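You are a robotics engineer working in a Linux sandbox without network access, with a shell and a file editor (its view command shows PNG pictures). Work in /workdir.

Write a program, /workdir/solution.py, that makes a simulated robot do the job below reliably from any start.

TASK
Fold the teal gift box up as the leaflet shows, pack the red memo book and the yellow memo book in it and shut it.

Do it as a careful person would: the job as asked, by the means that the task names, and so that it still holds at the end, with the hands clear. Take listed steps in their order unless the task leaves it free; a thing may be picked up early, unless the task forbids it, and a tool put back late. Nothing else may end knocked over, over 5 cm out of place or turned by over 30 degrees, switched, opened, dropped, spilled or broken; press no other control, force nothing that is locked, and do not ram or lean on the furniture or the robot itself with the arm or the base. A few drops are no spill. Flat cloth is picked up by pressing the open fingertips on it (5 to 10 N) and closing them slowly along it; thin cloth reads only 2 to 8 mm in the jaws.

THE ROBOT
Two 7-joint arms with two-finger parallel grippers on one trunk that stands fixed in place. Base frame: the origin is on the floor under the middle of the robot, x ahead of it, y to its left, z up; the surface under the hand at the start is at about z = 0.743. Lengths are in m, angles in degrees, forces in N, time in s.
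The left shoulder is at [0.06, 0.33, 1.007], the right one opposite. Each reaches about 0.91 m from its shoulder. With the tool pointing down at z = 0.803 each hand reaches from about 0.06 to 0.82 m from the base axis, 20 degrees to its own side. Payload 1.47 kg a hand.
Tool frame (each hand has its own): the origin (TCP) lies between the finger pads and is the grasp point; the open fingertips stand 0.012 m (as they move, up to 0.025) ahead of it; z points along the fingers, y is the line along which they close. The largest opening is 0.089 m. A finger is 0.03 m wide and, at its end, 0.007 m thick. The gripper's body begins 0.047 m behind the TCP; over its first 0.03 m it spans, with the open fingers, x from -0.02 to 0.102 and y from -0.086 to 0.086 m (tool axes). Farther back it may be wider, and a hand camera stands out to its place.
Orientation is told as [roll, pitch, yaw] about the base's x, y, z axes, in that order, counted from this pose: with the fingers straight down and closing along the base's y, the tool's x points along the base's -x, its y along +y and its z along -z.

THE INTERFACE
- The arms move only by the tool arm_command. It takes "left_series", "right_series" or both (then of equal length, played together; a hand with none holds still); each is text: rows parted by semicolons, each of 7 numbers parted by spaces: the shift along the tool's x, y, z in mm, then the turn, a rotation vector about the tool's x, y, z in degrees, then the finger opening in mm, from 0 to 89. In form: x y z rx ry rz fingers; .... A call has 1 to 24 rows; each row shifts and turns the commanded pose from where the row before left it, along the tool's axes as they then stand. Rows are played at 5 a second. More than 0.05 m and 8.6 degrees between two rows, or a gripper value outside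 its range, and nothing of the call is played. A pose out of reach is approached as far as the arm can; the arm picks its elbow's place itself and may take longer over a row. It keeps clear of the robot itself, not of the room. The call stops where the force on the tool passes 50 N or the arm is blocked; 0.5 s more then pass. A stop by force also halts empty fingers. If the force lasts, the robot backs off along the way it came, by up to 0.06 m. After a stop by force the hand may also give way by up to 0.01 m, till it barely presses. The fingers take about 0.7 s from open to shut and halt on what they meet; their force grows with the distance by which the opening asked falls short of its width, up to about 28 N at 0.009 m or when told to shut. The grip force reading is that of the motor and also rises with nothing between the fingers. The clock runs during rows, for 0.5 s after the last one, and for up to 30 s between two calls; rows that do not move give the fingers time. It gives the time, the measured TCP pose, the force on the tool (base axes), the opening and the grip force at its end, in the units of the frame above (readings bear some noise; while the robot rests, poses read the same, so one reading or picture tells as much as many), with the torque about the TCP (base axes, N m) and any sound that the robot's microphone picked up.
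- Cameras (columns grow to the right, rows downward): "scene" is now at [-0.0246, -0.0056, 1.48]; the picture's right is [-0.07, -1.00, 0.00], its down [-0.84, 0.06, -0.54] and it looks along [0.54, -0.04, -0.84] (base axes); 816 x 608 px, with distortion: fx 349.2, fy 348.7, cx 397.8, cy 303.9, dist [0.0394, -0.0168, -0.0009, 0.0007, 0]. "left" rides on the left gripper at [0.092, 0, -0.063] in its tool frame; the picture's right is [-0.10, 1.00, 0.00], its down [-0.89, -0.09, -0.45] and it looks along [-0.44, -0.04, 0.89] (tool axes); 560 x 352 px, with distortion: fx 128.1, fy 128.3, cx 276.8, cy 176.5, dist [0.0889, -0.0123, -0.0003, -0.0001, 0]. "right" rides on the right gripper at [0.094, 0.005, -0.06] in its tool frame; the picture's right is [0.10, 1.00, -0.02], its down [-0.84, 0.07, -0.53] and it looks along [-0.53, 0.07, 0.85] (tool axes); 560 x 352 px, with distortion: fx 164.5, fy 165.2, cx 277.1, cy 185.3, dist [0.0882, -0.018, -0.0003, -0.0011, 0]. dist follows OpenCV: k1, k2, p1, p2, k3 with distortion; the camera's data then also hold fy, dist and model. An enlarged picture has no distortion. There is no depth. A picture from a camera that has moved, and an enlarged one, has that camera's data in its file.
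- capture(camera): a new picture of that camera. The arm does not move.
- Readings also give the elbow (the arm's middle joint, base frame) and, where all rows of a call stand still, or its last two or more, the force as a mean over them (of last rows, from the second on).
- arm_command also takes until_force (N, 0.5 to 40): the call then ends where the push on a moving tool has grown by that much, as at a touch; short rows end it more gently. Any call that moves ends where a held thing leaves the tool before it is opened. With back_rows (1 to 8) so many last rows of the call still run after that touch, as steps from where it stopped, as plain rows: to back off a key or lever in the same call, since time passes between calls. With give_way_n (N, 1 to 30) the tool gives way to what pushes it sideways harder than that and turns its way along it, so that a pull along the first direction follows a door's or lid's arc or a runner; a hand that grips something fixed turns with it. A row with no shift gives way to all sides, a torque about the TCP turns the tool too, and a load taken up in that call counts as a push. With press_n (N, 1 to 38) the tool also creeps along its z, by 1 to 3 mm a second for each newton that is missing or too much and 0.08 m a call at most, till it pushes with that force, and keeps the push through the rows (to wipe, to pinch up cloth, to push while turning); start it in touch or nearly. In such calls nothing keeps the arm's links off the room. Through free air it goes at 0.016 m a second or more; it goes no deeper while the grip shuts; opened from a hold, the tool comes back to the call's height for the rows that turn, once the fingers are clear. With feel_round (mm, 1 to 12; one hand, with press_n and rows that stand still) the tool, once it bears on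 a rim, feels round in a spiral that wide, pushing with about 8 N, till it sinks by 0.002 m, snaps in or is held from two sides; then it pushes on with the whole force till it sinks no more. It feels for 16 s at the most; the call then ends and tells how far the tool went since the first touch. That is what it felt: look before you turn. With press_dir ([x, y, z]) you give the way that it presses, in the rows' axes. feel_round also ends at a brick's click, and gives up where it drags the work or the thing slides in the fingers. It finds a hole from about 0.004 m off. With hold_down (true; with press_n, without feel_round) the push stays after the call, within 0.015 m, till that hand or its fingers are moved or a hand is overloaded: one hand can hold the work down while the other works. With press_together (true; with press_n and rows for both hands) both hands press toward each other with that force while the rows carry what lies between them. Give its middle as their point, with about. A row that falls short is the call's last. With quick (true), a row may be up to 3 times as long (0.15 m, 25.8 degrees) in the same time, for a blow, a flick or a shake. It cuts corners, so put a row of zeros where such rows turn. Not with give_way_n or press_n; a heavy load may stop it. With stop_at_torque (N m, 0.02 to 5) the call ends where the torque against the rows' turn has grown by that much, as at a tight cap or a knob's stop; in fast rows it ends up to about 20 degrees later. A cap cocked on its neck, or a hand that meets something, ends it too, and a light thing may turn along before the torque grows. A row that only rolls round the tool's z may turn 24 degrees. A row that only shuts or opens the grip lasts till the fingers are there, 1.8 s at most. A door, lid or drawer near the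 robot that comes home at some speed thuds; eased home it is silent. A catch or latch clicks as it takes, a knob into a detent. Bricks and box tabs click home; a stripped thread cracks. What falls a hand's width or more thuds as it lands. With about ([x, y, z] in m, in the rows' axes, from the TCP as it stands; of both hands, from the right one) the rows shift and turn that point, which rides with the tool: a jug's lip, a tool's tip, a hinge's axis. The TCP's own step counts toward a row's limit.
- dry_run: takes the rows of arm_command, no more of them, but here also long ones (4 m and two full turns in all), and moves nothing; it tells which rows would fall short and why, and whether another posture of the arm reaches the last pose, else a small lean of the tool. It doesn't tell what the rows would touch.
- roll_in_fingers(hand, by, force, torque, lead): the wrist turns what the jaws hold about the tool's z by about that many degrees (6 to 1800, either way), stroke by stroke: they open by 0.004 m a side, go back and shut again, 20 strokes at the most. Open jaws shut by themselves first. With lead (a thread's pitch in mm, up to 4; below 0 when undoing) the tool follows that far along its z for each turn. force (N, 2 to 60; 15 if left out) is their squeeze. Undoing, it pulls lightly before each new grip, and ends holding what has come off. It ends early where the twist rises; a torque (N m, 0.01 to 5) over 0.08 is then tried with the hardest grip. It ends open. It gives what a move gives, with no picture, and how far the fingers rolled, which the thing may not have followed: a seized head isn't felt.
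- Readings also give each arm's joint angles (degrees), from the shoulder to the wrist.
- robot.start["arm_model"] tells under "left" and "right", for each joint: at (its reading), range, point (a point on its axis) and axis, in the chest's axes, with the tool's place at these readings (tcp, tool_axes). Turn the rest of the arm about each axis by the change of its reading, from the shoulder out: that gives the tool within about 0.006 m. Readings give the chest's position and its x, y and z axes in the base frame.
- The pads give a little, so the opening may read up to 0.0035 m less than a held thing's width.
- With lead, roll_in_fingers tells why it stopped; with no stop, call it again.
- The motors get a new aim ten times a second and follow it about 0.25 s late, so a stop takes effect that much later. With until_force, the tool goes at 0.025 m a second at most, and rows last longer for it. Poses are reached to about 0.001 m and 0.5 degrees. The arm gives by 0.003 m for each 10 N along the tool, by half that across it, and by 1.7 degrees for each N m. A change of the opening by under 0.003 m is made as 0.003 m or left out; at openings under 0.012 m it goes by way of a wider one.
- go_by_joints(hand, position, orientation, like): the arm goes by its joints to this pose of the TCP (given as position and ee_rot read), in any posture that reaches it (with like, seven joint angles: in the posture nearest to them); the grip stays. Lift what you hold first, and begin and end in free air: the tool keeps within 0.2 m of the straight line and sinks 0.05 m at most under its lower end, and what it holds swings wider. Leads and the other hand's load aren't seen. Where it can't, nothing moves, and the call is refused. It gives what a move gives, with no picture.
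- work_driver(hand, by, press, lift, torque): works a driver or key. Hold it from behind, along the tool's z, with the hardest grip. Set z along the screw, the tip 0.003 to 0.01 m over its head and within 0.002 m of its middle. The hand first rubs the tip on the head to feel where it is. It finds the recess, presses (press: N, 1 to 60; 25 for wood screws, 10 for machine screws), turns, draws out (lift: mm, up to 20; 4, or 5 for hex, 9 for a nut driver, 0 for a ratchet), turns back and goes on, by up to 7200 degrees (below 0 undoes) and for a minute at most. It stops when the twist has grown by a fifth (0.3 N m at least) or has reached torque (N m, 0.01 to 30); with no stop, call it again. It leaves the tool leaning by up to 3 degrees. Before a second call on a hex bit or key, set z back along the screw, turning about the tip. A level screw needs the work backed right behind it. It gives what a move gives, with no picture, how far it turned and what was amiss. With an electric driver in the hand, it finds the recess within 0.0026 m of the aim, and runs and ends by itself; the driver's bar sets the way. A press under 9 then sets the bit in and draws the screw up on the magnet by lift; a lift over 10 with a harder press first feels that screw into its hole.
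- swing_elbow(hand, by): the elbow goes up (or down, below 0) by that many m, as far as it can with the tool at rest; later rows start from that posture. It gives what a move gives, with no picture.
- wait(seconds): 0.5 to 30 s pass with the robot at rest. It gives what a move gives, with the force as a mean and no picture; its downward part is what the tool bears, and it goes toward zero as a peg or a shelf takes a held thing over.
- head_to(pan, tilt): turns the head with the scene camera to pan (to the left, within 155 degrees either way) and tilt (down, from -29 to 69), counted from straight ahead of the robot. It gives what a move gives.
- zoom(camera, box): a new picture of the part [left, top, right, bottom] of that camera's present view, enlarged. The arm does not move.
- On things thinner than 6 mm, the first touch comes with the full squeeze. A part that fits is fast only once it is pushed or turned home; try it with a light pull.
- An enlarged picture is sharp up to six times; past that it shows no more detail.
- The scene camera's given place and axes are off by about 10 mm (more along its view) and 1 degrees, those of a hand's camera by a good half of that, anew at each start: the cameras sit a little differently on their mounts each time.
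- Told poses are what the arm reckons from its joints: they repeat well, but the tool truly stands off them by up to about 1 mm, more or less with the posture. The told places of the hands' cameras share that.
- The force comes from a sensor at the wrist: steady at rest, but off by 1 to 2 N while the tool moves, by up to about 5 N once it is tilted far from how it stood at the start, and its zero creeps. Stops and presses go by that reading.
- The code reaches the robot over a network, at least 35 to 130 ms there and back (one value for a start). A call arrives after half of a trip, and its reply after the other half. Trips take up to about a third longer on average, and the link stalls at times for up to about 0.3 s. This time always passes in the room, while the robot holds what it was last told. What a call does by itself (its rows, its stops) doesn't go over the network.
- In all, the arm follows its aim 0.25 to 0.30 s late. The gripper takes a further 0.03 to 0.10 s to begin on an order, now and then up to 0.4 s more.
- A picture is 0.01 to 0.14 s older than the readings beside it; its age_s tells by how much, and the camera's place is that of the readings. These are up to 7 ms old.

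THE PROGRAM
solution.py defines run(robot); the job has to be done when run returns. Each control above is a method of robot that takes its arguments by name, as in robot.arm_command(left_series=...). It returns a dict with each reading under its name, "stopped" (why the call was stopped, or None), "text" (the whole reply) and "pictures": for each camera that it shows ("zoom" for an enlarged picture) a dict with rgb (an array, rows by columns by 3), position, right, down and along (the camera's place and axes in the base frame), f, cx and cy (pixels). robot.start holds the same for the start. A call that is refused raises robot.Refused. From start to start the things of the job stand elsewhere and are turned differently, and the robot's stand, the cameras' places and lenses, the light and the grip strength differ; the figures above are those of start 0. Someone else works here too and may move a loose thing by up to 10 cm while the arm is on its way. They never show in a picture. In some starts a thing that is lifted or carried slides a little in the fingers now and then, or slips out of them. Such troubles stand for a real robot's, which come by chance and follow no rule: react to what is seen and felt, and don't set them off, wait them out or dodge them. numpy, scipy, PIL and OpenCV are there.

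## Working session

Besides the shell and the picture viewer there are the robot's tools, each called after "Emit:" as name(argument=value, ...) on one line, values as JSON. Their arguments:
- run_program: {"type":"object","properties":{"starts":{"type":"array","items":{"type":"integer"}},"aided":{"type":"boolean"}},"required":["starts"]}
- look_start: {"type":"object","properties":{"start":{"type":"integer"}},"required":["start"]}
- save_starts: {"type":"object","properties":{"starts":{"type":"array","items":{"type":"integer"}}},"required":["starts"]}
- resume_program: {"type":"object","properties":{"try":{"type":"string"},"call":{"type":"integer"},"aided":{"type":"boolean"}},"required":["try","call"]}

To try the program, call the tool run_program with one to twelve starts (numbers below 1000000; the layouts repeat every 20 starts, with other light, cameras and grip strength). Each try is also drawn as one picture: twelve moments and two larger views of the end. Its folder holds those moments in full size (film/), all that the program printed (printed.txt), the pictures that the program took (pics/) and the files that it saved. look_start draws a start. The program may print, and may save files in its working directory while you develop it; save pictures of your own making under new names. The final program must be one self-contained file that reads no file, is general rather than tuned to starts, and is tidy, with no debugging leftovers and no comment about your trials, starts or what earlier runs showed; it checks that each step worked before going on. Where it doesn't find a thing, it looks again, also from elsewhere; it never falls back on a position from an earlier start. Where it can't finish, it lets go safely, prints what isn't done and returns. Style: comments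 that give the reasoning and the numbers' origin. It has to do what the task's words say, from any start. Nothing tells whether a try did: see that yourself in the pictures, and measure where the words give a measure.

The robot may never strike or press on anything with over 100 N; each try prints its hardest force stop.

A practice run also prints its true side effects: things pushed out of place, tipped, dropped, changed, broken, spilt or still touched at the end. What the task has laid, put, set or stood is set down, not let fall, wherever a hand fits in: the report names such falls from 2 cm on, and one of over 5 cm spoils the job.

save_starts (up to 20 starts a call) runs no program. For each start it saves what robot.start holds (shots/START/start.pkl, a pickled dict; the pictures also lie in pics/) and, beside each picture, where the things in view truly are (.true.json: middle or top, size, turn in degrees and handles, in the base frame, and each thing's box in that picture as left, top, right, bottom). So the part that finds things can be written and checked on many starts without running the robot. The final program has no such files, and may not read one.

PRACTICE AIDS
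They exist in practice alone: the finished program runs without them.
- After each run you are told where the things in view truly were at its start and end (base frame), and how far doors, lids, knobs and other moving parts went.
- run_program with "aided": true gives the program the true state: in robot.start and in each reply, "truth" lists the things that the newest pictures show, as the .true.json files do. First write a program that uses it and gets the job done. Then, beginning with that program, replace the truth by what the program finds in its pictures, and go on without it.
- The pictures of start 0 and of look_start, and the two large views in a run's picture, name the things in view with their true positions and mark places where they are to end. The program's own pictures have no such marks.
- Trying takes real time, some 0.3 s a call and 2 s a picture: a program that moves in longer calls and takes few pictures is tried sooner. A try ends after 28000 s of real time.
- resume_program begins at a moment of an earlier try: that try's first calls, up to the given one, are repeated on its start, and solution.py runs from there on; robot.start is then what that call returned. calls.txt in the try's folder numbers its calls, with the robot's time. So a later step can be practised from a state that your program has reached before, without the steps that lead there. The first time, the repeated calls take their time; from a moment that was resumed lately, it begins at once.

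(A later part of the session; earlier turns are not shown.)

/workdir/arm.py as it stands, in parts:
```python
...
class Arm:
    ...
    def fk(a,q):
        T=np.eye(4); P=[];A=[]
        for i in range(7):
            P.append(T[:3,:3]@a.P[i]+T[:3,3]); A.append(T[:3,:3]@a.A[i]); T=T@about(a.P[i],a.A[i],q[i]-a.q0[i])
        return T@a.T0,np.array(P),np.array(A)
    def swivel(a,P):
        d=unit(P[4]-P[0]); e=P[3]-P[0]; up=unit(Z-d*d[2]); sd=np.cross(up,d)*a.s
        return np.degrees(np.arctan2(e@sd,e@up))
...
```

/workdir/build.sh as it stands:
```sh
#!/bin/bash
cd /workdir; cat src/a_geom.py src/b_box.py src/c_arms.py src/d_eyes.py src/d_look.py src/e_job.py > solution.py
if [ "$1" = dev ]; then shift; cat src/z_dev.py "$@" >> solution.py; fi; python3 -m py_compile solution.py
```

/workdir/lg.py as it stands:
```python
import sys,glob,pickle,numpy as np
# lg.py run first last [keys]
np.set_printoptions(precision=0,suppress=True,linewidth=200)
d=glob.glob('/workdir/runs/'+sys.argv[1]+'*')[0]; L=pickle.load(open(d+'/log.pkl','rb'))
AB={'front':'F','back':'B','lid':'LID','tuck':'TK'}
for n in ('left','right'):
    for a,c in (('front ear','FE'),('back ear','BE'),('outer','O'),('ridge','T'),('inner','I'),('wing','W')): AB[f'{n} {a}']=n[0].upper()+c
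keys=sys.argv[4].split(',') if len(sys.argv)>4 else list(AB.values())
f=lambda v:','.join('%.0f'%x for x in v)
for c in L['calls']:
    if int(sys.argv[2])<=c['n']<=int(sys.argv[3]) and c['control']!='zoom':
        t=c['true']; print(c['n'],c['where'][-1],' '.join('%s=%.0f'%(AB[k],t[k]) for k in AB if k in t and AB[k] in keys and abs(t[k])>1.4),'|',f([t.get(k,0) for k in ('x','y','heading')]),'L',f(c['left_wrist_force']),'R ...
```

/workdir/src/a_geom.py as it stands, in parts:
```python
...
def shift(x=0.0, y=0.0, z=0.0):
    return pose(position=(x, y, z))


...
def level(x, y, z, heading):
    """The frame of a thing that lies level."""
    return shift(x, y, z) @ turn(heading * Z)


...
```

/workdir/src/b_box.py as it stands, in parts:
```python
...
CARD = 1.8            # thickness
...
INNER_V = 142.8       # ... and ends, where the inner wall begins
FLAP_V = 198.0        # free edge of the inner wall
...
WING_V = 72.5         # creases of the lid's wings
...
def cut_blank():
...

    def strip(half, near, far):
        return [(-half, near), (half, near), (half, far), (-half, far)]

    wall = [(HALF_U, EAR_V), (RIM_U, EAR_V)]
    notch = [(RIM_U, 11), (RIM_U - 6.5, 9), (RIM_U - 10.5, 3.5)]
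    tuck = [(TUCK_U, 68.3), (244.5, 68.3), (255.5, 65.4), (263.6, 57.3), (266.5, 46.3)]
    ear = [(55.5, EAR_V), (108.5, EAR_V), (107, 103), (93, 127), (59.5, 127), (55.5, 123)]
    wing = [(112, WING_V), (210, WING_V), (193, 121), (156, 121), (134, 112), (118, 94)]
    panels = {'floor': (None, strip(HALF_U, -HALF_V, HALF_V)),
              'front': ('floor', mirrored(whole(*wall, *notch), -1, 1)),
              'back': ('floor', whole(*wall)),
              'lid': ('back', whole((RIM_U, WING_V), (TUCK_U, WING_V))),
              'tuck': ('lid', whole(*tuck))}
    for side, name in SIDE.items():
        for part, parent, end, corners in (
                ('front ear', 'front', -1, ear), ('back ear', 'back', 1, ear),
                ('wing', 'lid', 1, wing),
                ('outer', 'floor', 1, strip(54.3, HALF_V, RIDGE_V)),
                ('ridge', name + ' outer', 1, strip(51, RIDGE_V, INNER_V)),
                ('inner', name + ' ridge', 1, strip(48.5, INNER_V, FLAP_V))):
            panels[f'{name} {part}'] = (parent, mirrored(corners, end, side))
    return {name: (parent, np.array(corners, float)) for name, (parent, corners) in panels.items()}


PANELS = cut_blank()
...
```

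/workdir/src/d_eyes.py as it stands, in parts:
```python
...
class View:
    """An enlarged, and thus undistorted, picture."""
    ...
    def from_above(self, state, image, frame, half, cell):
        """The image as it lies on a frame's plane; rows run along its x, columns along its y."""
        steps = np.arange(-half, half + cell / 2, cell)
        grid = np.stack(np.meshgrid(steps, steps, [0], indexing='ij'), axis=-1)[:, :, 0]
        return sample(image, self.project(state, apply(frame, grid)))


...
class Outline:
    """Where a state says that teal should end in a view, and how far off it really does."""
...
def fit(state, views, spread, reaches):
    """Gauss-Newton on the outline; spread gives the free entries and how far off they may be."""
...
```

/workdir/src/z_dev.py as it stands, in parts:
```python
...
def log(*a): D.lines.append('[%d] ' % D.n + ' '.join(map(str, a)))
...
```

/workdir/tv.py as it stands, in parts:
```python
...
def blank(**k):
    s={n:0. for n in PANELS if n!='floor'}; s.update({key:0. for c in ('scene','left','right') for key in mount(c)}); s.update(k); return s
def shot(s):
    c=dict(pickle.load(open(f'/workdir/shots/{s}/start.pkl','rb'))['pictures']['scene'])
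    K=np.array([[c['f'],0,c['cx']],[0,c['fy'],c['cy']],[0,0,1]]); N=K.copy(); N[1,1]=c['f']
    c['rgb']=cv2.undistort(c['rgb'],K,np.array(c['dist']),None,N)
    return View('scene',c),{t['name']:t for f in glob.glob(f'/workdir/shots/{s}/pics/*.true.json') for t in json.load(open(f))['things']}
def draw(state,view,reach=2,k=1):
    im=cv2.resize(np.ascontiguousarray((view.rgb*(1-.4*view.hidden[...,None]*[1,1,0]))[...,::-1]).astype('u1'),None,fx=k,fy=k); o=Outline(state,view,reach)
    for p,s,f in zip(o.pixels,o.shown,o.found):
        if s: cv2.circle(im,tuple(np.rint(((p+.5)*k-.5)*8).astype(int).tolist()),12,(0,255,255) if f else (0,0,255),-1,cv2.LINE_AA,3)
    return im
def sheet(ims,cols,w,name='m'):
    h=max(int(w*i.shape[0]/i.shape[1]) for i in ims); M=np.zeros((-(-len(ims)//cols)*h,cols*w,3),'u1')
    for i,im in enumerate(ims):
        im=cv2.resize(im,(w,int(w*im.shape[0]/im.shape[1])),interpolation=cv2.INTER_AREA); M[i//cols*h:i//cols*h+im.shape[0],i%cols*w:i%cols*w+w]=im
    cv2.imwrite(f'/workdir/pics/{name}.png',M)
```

```bash
cd /workdir
cat > t2.py <<'EOF'
from arm import *
import glob
np.set_printoptions(precision=0,suppress=True,linewidth=200)
Lg=pickle.load(open(glob.glob('runs/066*')[0]+'/log.pkl','rb'))
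for a in (L,R):
    C=[c for c in Lg['calls'] if c['control']=='arm_command' and a.h+'_series' in c['args']]
    Q=np.array([c[a.h+'_joint angles'] for c in C]); print(a.h,Q.min(0),Q.max(0)); print(a.rng.T)
    for c in C[::5]:
        q=np.array(c[a.h+'_joint angles']); F,P,A=a.fk(q); print(c['n'],c['where'][-1][:12],q,'sw %.0f'%a.swivel(P),F[:3,3])
EOF
python3 t2.py
```

```text
left [ -11.  -35.  -43.   98.  -27.    7. -153.] [ 40.  40.  36. 169.  86.  90.  61.]
[[-175. -116. -175.   -3. -175.  -95. -175.]
 [ 175.  118.  175.  181.  175.  178.  175.]]
1 survey:646 [  20.  -31.  -38.  129.  -19.   77. -130.] sw 25 [ 380.  501. 1028.]
17 touch_flaps: [ 22.   8. -11. 148.   4.  24.  11.] sw -2 [434. 263. 761.]
29 pry:698 [  9.  -1.  29. 160.   4.  22.  32.] sw -1 [305. 138. 760.]
35 crease_back: [ 26.  -1.  -2. 157.   0.  24. -71.] sw 0 [363. 197. 773.]
48 crease_back: [ 20.  22.  -5. 111.   2.  48. -79.] sw -2 [578. 184. 841.]
63 crease_front [ 18.  10. -28. 155.  77.  59. -82.] sw -5 [361. 227. 771.]
70 fold_ear:786 [ 16.  25. -26. 134.  69.  69. -69.] sw -11 [439. 235. 764.]
78 fold_ear:788 [  3.  20. -40. 114.  44.  89. -60.] sw -13 [464. 438. 893.]
111 let_go:591 [   4.   22.  -22.  127.   52.   64. -150.] sw -8 [471. 333. 780.]
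120 pry:709 [  23.   14.  -26.  141.   10.   26. -105.] sw -6 [470. 370. 760.]
129 roll_side:82 [  2.  34. -14.  98.  59.  80. -44.] sw -8 [611. 251. 866.]
135 roll_side:85 [ 19.   7.   2. 136. -20.  43. -58.] sw 0 [460. 217. 820.]
141 roll_side:85 [ 14.   5.   4. 139.  -8.  38. -70.] sw 0 [459. 219. 818.]
164 let_go:588 [  17.    5.   -9.  149.   63.   41. -141.] sw -1 [402. 192. 787.]
202 rest:580 [ -6.  14. -29. 120.  41.  84. -56.] sw -7 [454. 421. 892.]
221 let_go:595 [ -9.  14. -26. 120.  41.  83. -55.] sw -6 [455. 421. 892.]
233 shut:943 [  6.  21.  -9. 114.  61.  70. -42.] sw -3 [559. 177. 886.]
243 shut:956 [-11.  15. -23. 118.  40.  83. -55.] sw -6 [462. 420. 892.]
right [  50.  -99. -133.   86. -108.  -34. -134.] [175.  44. -26. 155. 118. 131.  79.]
[[-175. -116. -175.   -3. -175.  -95. -175.]
 [ 175.  118.  175.  181.  175.  178.  175.]]
1 survey:646 [  54.  -55.  -55.  126.  -42.   93. -108.] sw 63 [ 380. -499. 1027.]
18 touch_flaps: [ 161.  -36. -126.  124.  -45.   42.   60.] sw 28 [459. -66. 762.]
25 hold:620 [ 142.  -92. -116.  120. -101.   12.   -5.] sw 80 [437.  81. 761.]
44 hold:619 [ 159.  -90. -107.   86.  -60.   34.  -40.] sw 77 [627.  86. 766.]
59 hold:617 [ 135.  -67. -117.  132.  -80.   16.  -12.] sw 59 [441. -12. 763.]
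82 let_go:594 [ 106.  -69. -102.  145.  -64.   29.  -35.] sw 67 [ 432. -116.  820.]
93 fold_ear:788 [ 96. -53. -86. 152. -25.  22.  33.] sw 54 [ 422. -114.  892.]
101 pry:697 [ 153.  -46. -114.  124.  -58.   53.  -10.] sw 41 [437. -58. 765.]
106 raise_side:8 [ 159.  -50. -107.  116.  -55.   46.   -6.] sw 47 [433.  73. 838.]
144 let_go:588 [ 163.  -49. -124.  127.  -79.    8.   11.] sw 39 [395.  95. 788.]
155 roll_side:85 [175. -77. -92.  91. -76.  99.   0.] sw 78 [450.  63. 818.]
161 roll_side:85 [167. -79. -90. 100. -79.  90.   1.] sw 81 [451.  59. 820.]
173 pack:876 [ 98. -97. -84. 149. -99. 102. -68.] sw 98 [ 426. -292.  790.]
180 pack:882 [  82.   43.  -33.  101.   19.   37. -133.] sw -22 [446. 139. 770.]
186 pack:868 [  50.  -65.  -48.  133.  -42.   99. -134.] sw 73 [ 331. -481. 1029.]
194 pack:880 [  79.   34.  -29.  101.    9.   42. -128.] sw -16 [446. 140. 828.]
202 rest:580 [ 77. -12. -65. 145.  54.  42. -29.] sw 11 [ 435. -133.  891.]
214 fold_wing:92 [ 90.  24. -55. 129. 112.  43. -35.] sw -19 [465.  68. 862.]
225 hold:620 [ 95.  31. -57. 134. 115.  58. -46.] sw -25 [396.  80. 812.]
240 shut:953 [ 79. -15. -66. 146.  51.  39. -26.] sw 14 [ 433. -133.  890.]
```

```bash
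cd /workdir && cat >> tv.py <<'EOF'
exec(open('/workdir/src/d_look.py').read())
AB={'front':'F','back':'B','lid':'LID','tuck':'TK'}
for n in ('left','right'):
    for a,c in (('front ear','FE'),('back ear','BE'),('outer','O'),('ridge','T'),('inner','I'),('wing','W')): AB[f'{n} {a}']=n[0].upper()+c
def load(run):
    d=glob.glob('/workdir/runs/'+run+'*')[0]; V=pickle.load(open(d+'/log.pkl','rb'))['views']
    fs=sorted(glob.glob(d+'/pics/*zoom.png'),key=lambda f:int(f.split('/')[-1].split('_')[0]))[-len(V):]
    for v,f in zip(V,fs): v['file']=f
    return V
def mk(m):
    T=m['told']; v=View(m['camera'],dict(rgb=cv2.imread(m['file'])[:,:,::-1],right=T[:3,0],down=T[:3,1],along=T[:3,2],position=T[:3,3]/1000,f=m['f'],cx=m['centre'][0],cy=m['centre'][1]))
    v.hidden=cv2.imdecode(m['hidden'],0).astype('f4'); return v
EOF
cat > t3.py <<'EOF'
from tv import *
V=load('066'); st=dict([v for v in V if 'step' in v['where'][-1]][0]['state'])
print({k:round(v,2) for k,v in st.items() if v})
vs=[mk(V[i]) for i in (1,5,6,7,8,9,10)]
for v in vs:
    o=Outline(st,v,2); print(v.camera,v.teal.shape,'scale %.2f match %.2f mean %.2f sd %.2f'%(o.scale,o.match,np.median(o.off[o.found]),o.off[o.found].std()))
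B=level(st['x'],st['y'],st['z']+CARD,st['heading'])
v=vs[0]; k=5
im=np.mean([v.from_above(st,v.rgb,B@shift(80,s*100)@np.diag([1,s,1,1]),200,1/k) for v,s in ((vs[0],1),(vs[0],-1))],0)[...,::-1].astype('u1').copy()
for n,(p,c) in PANELS.items(): cv2.polylines(im,[np.rint((c-(80,100)+200)[:,::-1]*k*8).astype('i4')],True,(0,255,255),1,cv2.LINE_AA,3)
cv2.imwrite('pics/m.png',cv2.transpose(im)[480:1540])
sheet([draw(st,v) for v in vs[1:]],2,800,'m2')
EOF
python3 t3.py
```

```text
{'x': np.float64(436.91), 'y': np.float64(97.82), 'z': np.float64(735.49), 'heading': np.float64(4.29), ('scene', 0): np.float64(1.72), ('scene', 1): np.float64(-0.73), ('scene', 2): np.float64(1.91), ('scene', 3): np.float64(-0.28), ('scene', 4): np.float64(-0.69), ('scene', 5): np.float64(-0.24), ('right', 0): np.float64(-0.36), ('right', 1): np.float64(2.96), ('right', 2): np.float64(-3.6), ('right', 3): np.float64(-0.19), ('right', 4): np.float64(-0.39), ('right', 5): np.float64(-0.16), ('left', 0): np.float64(4.23), ('left', 1): np.float64(1.44), ('left', 2): np.float64(-10.22), ('left', 3): np.float64(-0.24), ('left', 4): np.float64(-0.17), ('left', 5): np.float64(-0.82)}
scene (606, 816) scale 1.53 match 0.96 mean 0.01 sd 0.63
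left (350, 560) scale 0.69 match 0.93 mean -0.10 sd 0.75
right (350, 560) scale 0.70 match 0.92 mean -0.15 sd 0.70
left (350, 560) scale 0.87 match 0.95 mean -0.19 sd 0.49
right (350, 560) scale 1.01 match 0.95 mean -0.16 sd 0.62
left (350, 560) scale 0.64 match 0.93 mean -0.10 sd 0.70
right (350, 560) scale 0.68 match 0.93 mean -0.38 sd 0.97
```

View /workdir/pics/m.png

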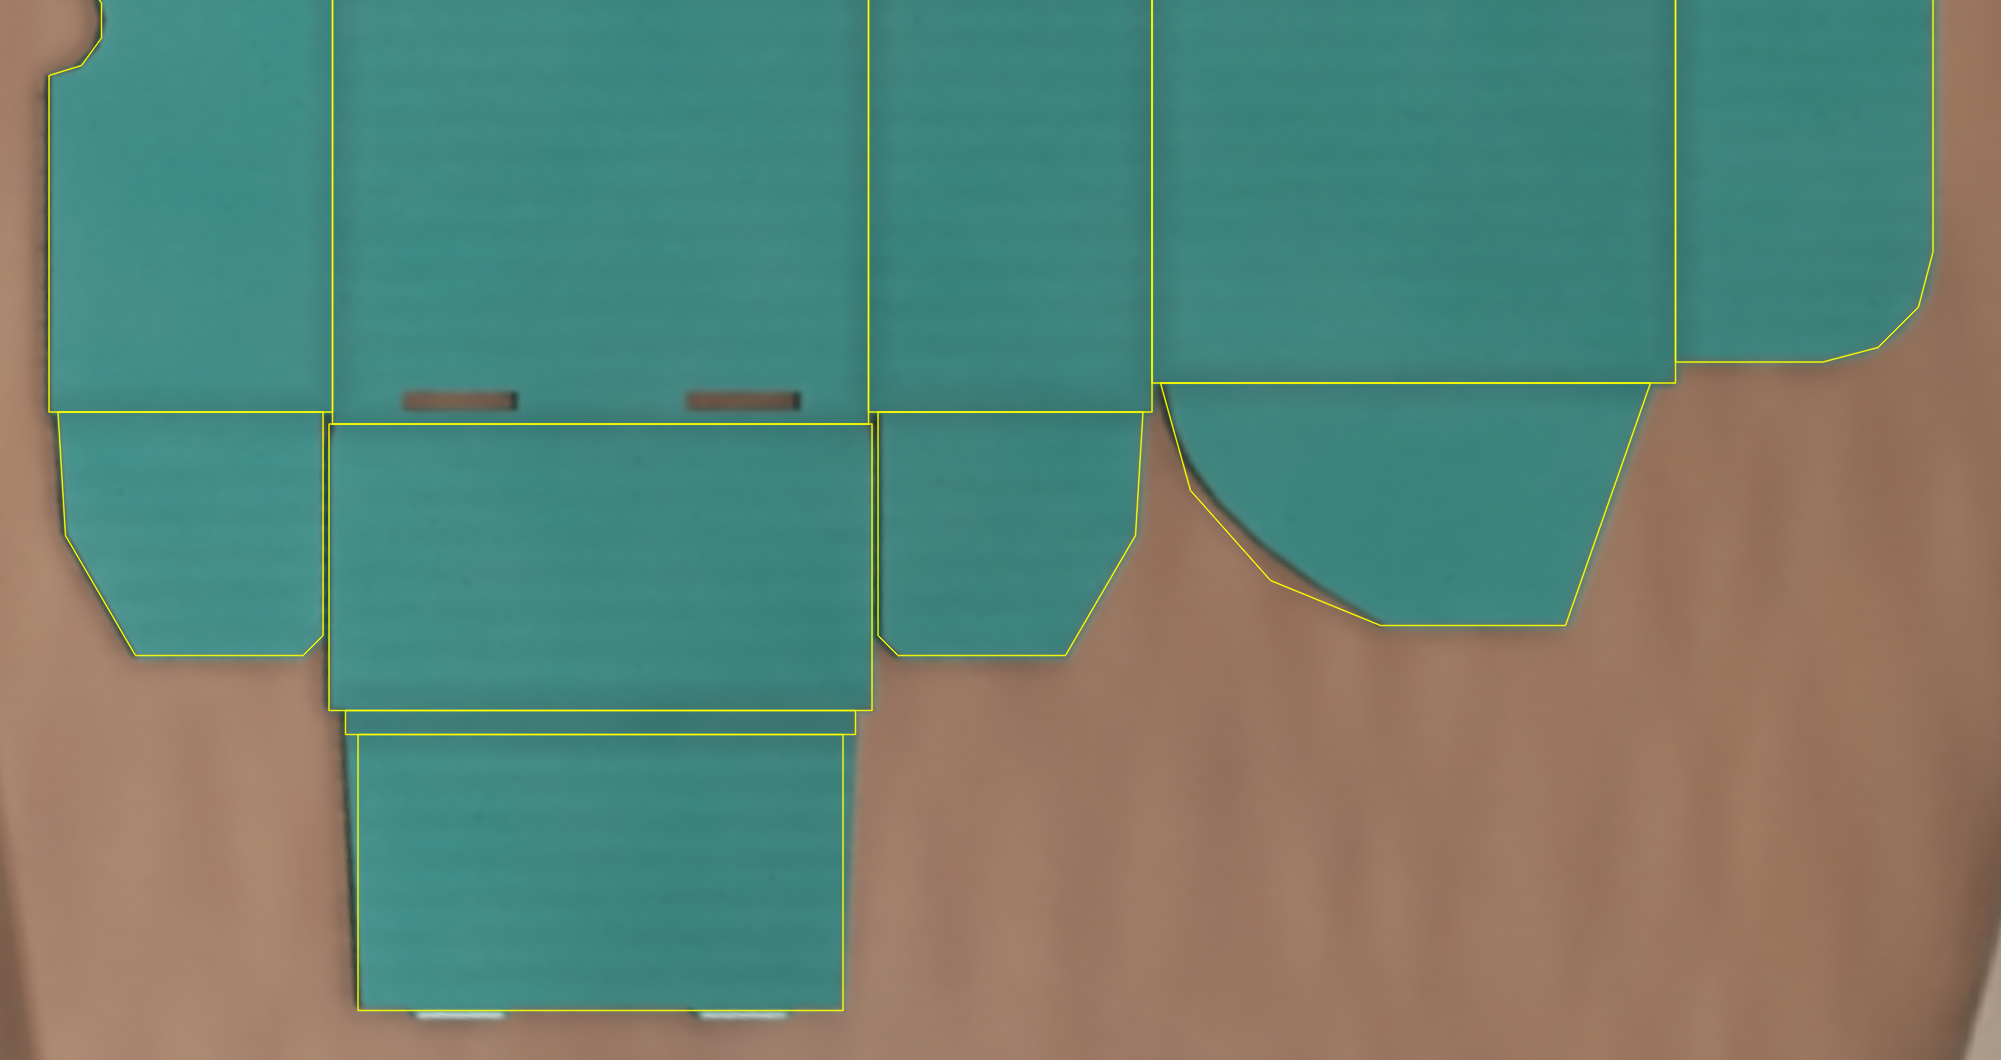

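```bash
cd /workdir && python3 - <<'EOF'
s=open('src/b_box.py').read()
s=s.replace("wing = [(112, WING_V), (210, WING_V), (193, 121), (156, 121), (134, 112), (118, 94)]","""wing = [(113.4, WING_V), (210.3, WING_V), (193.3, 121.3), (156.6, 121.3), (138, 109.4),
            (124.4, 96.6), (117.4, 86.4)]
    inner = [(-51, INNER_V), (51, INNER_V), (48.5, FLAP_V), (-48.5, FLAP_V)]""").replace("strip(48.5, INNER_V, FLAP_V))):","inner)):")
open('src/b_box.py','w').write(s)
EOF
cat > t4.py <<'EOF'
from tv import *
V=load(sys.argv[1]); rng=np.random.default_rng(0); ims=[]
for m in V:
    if m['camera']!='scene' or 'x' not in m['true'] or 'survey' in m['where'][-1] or 'pack' in m['where'][-1]: continue
    v=mk(m); tr={**m['state'],**m['true']}; st=dict(tr)
    spread={'x':8,'y':8,'heading':4,**{k:8 if abs(st[k])>5 else 1 for k in AB}}
    for k in spread: st[k]+=rng.normal()*spread[k]*.5
    t=time.time(); st=fit(st,[v],spread,(20,14,10,7,5,3,2)); o=Outline(st,v,2)
    print(m['n'],'%.2f %d sc %.1f'%(o.match,o.shown.sum(),o.scale),np.array([st[k]-tr[k] for k in ('x','y','heading')]),' '.join('%s %.0f/%.0f'%(AB[k],st[k],tr[k]) for k in AB if abs(st[k]-tr[k])>2.5))
    ims.append(draw(st,v))
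print(len(ims)); sheet([ims[int(i)] for i in sys.argv[2:]],3,660)
EOF
python3 t4.py 066 2 7 12 19 21 25 30 34 35
```

```text
21 0.99 312 sc 1.5 [ 0.1 -0.9  0.1] 
22 0.99 318 sc 1.6 [ 0.  -1.1  0. ] 
26 0.99 264 sc 1.6 [-0.2 -1.6  0.1] 
34 1.00 260 sc 1.5 [-0.3 -1.6 -0.3] 
42 1.00 285 sc 1.6 [ 0.2 -0.8  0.2] 
46 1.00 269 sc 1.6 [ 0.9 -0.6  0.5] 
57 0.99 309 sc 1.6 [ 0.  -1.5  0. ] F 42/45 B 69/72
58 0.99 309 sc 1.6 [ 0.1 -1.6  0. ] F 42/45
62 0.99 255 sc 1.6 [ 0.1 -1.4  0. ] 
67 1.00 341 sc 1.7 [ 1.  -1.3 -0.4] 
73 1.00 332 sc 1.6 [ 0.7 -1.3 -0.3] LFE 84/80
79 1.00 334 sc 1.7 [ 0.5 -1.3 -0.2] LFE 77/80 LBE 76/80
84 1.00 391 sc 1.7 [ 0.4 -1.   0.4] LBE 76/80
88 1.00 363 sc 1.7 [ 0.4 -1.1  0.3] 
94 1.00 353 sc 1.7 [ 0.6 -1.   0.4] RFE 85/80
100 1.00 372 sc 1.7 [-0.2 -0.6  0.3] RFE 70/80
109 0.99 374 sc 1.7 [-0.2 -0.5 -0.4] RFE 84/80
114 1.00 401 sc 1.7 [-0.2 -1.3 -0.2] 
117 1.00 260 sc 1.7 [ 0.2 -1.3  0.1] 
126 1.00 260 sc 1.7 [ 0.1 -1.3  0.3] RFE 80/84 RO 52/48
128 0.99 237 sc 1.7 [ 0.5 -1.6  0.3] 
143 0.90 236 sc 1.8 [ 0.8 -1.1  0.2] LFE 85/90 LBE 95/90 LT 95/89 RBE 71/83 RO 41/44
147 0.91 388 sc 1.9 [ 0.6 -1.6  0.1] LBE 86/90 LT 98/89 LI 86/90
150 0.91 299 sc 1.9 [ 0.2 -0.3  0.1] LFE 94/90 LBE 95/89
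152 0.91 298 sc 1.9 [ 0.8 -0.9  0.1] LFE 94/90 LBE 94/89 LT 86/89
163 0.95 289 sc 1.9 [ 0.7 -0.5  0.1] LT 84/89 LI 87/90 RFE 95/89 RT 78/74 RI 107/101
184 0.93 353 sc 1.9 [ 0.5 -1.3  0.1] LBE 83/89 LT 98/89
201 0.93 383 sc 1.9 [ 0.3 -1.7 -0.2] LT 92/89 RFE 97/89 RT 80/74 RI 104/101
203 0.90 400 sc 1.9 [ 0.3 -1.3 -0.2] LFE 83/90 LT 99/89 RFE 86/89 RT 80/74 RI 105/101
204 0.92 396 sc 1.9 [ 0.4 -1.3 -0.3] LFE 93/90 RFE 86/89 RT 77/74 RI 107/101
207 0.83 367 sc 1.9 [ 0.5 -1.4 -0.1] LT 98/89 LI 84/90 RFE 87/89 RO 83/90
212 0.93 409 sc 2.2 [ 1.  -0.9  0.2] LFE 85/90 LBE 84/89 LT 93/89 LI 85/90 RFE 86/89 RBE 99/89 RT 80/76 RI 105/101
218 0.98 379 sc 2.2 [ 0.2 -0.9  0.1] LFE 86/90 LBE 80/89 LT 94/89 LI 95/90 RBE 93/89 RI 95/101
222 0.86 462 sc 2.2 [ 0.2 -1.   0.2] LBE 93/89 LT 93/89 LI 95/90 RFE 87/89 RO 83/89
226 0.90 358 sc 2.2 [ 0.4 -1.1  0.2] LBE 93/89 LT 96/89 LI 87/90 RT 66/55 RI 53/59
232 0.93 334 sc 2.2 [ 0.2 -1.3 -0.1] LBE 85/89 LT 99/89 LW 102/95 RT 53/55 RI 65/59
244 0.96 314 sc 3.1 [ 0.8 -0.8  0.2] LFE 82/90 LBE 81/90 LT 94/89 RFE 93/88 RT 56/53
37
```

View /workdir/pics/m.png

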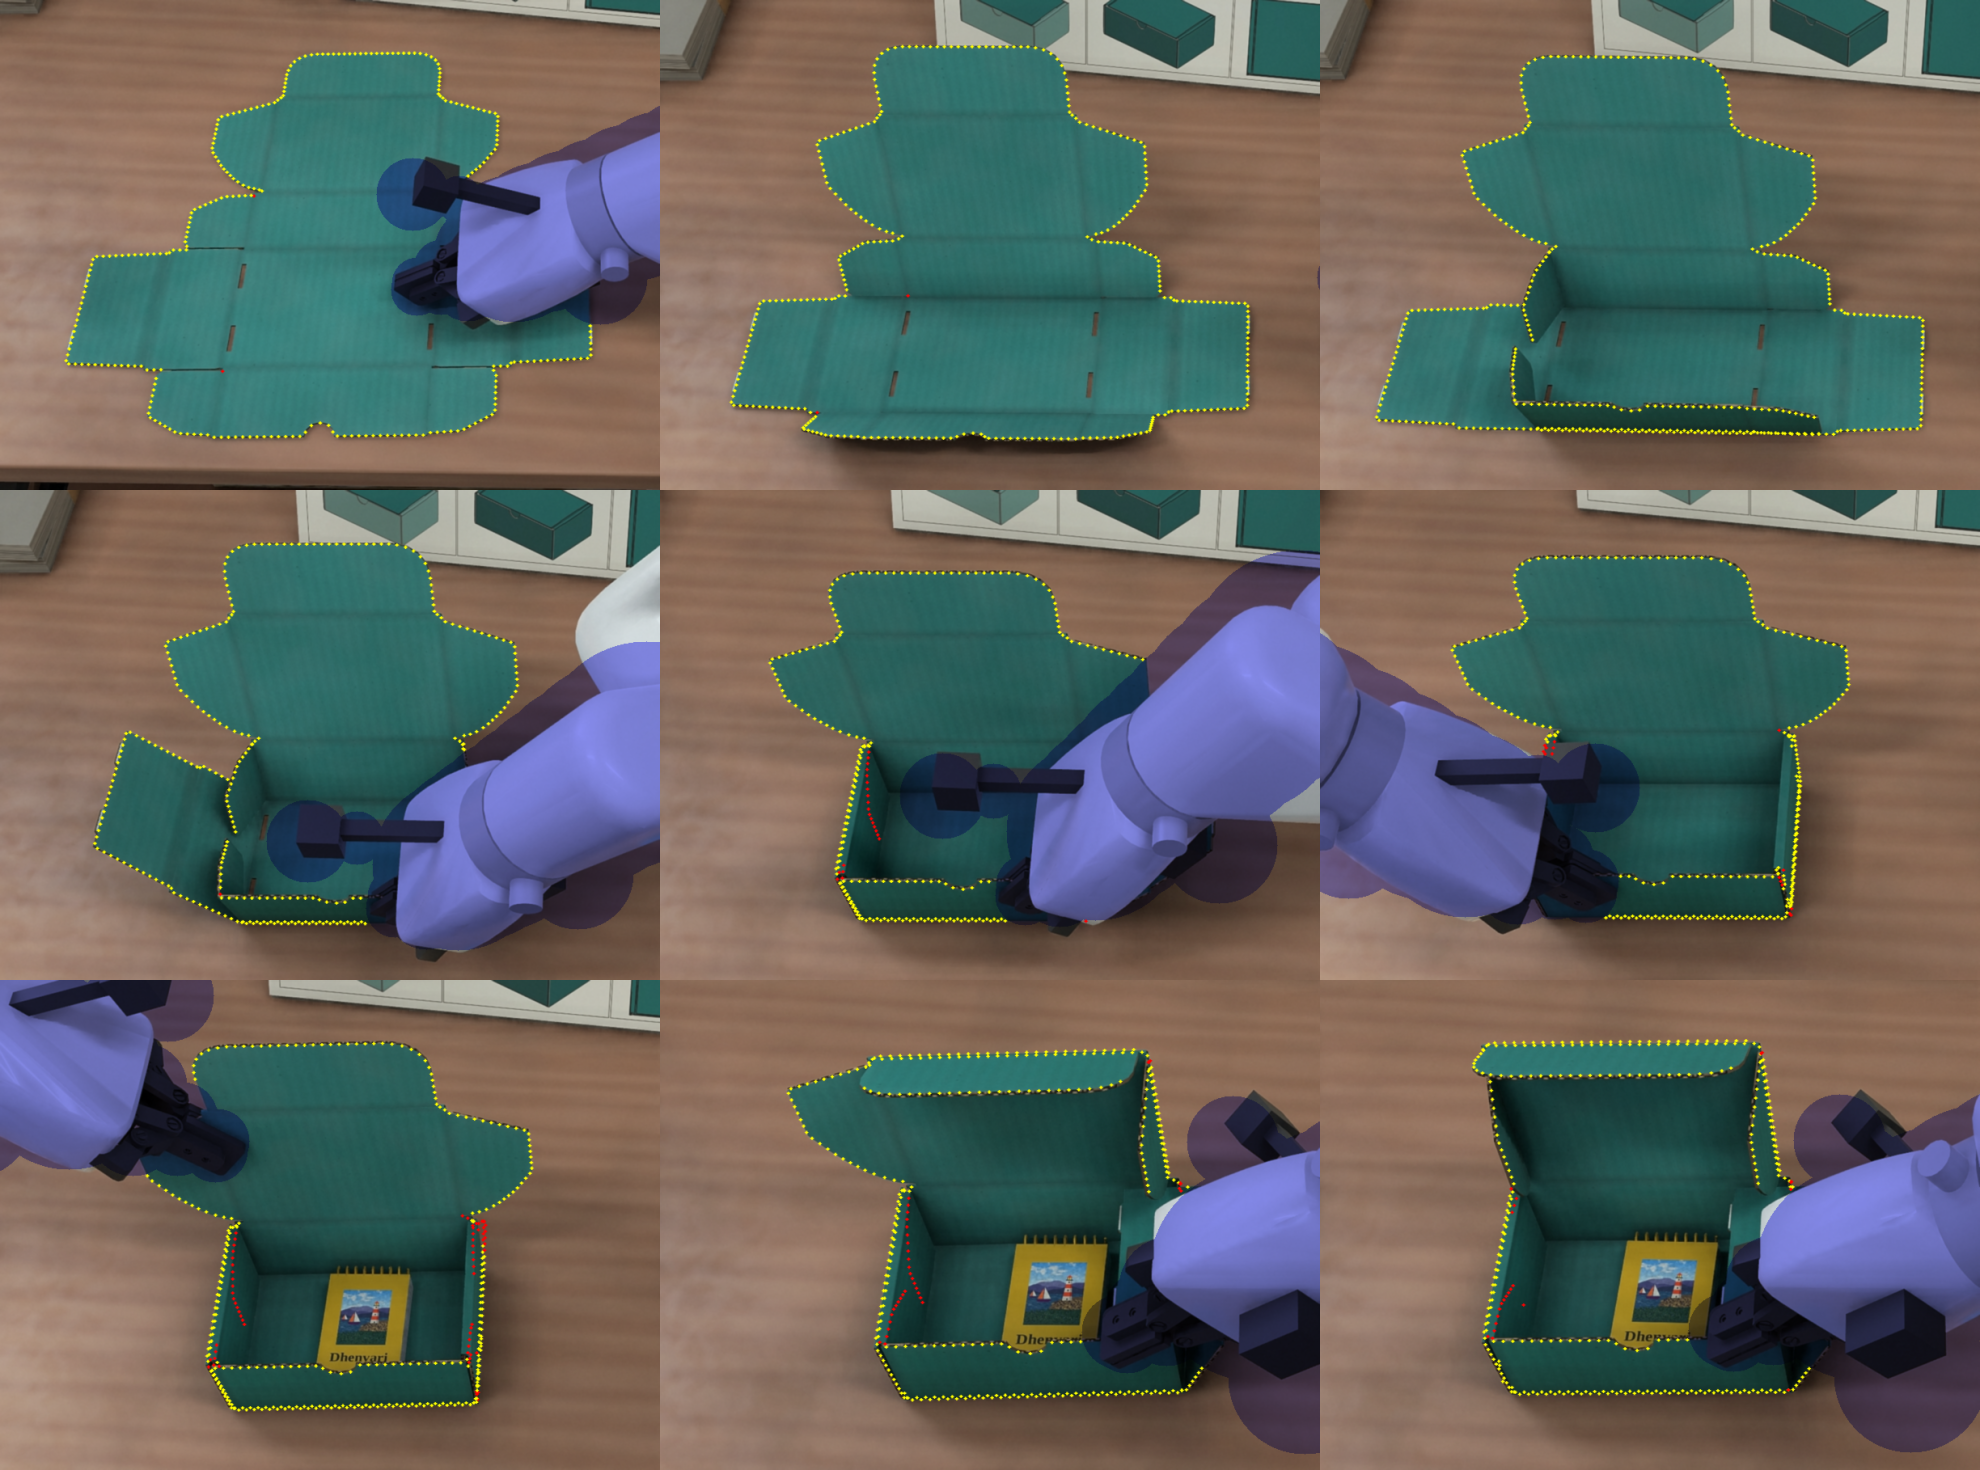

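```bash
cd /workdir && cat > t5.py <<'EOF'
from tv import *
V=load('066')
ims=[cv2.imread(m['file']) for m in V if m['n'] in (4,172,196) ]+[cv2.imread(m['file']) for m in V if m['camera']=='right' and m['n']>185]
print([(m['n'],m['camera']) for m in V if m['n']>165 and m['n']<202])
sheet(ims[:2]+ims[-2:],2,700)
ims=[]
for s in range(20):
    v,T=shot(s); c=(np.array(T['red memo book']['centre'])+T['yellow memo book']['centre'])*500
    ims.append(v.from_above(blank(),v.rgb,level(*c+[0,0,8],180),140,1)[...,::-1].astype('u1'))
sheet(ims,7,200,'m2'); cv2.imwrite('pics/m.png',np.vstack([cv2.imread('pics/m.png'),cv2.imread('pics/m2.png')]))
EOF
python3 t5.py
```

```text
[(169, 'scene'), (171, 'left'), (172, 'right'), (178, 'left'), (179, 'right'), (184, 'scene'), (187, 'scene'), (189, 'left'), (190, 'right'), (195, 'left'), (196, 'right'), (201, 'scene')]
```

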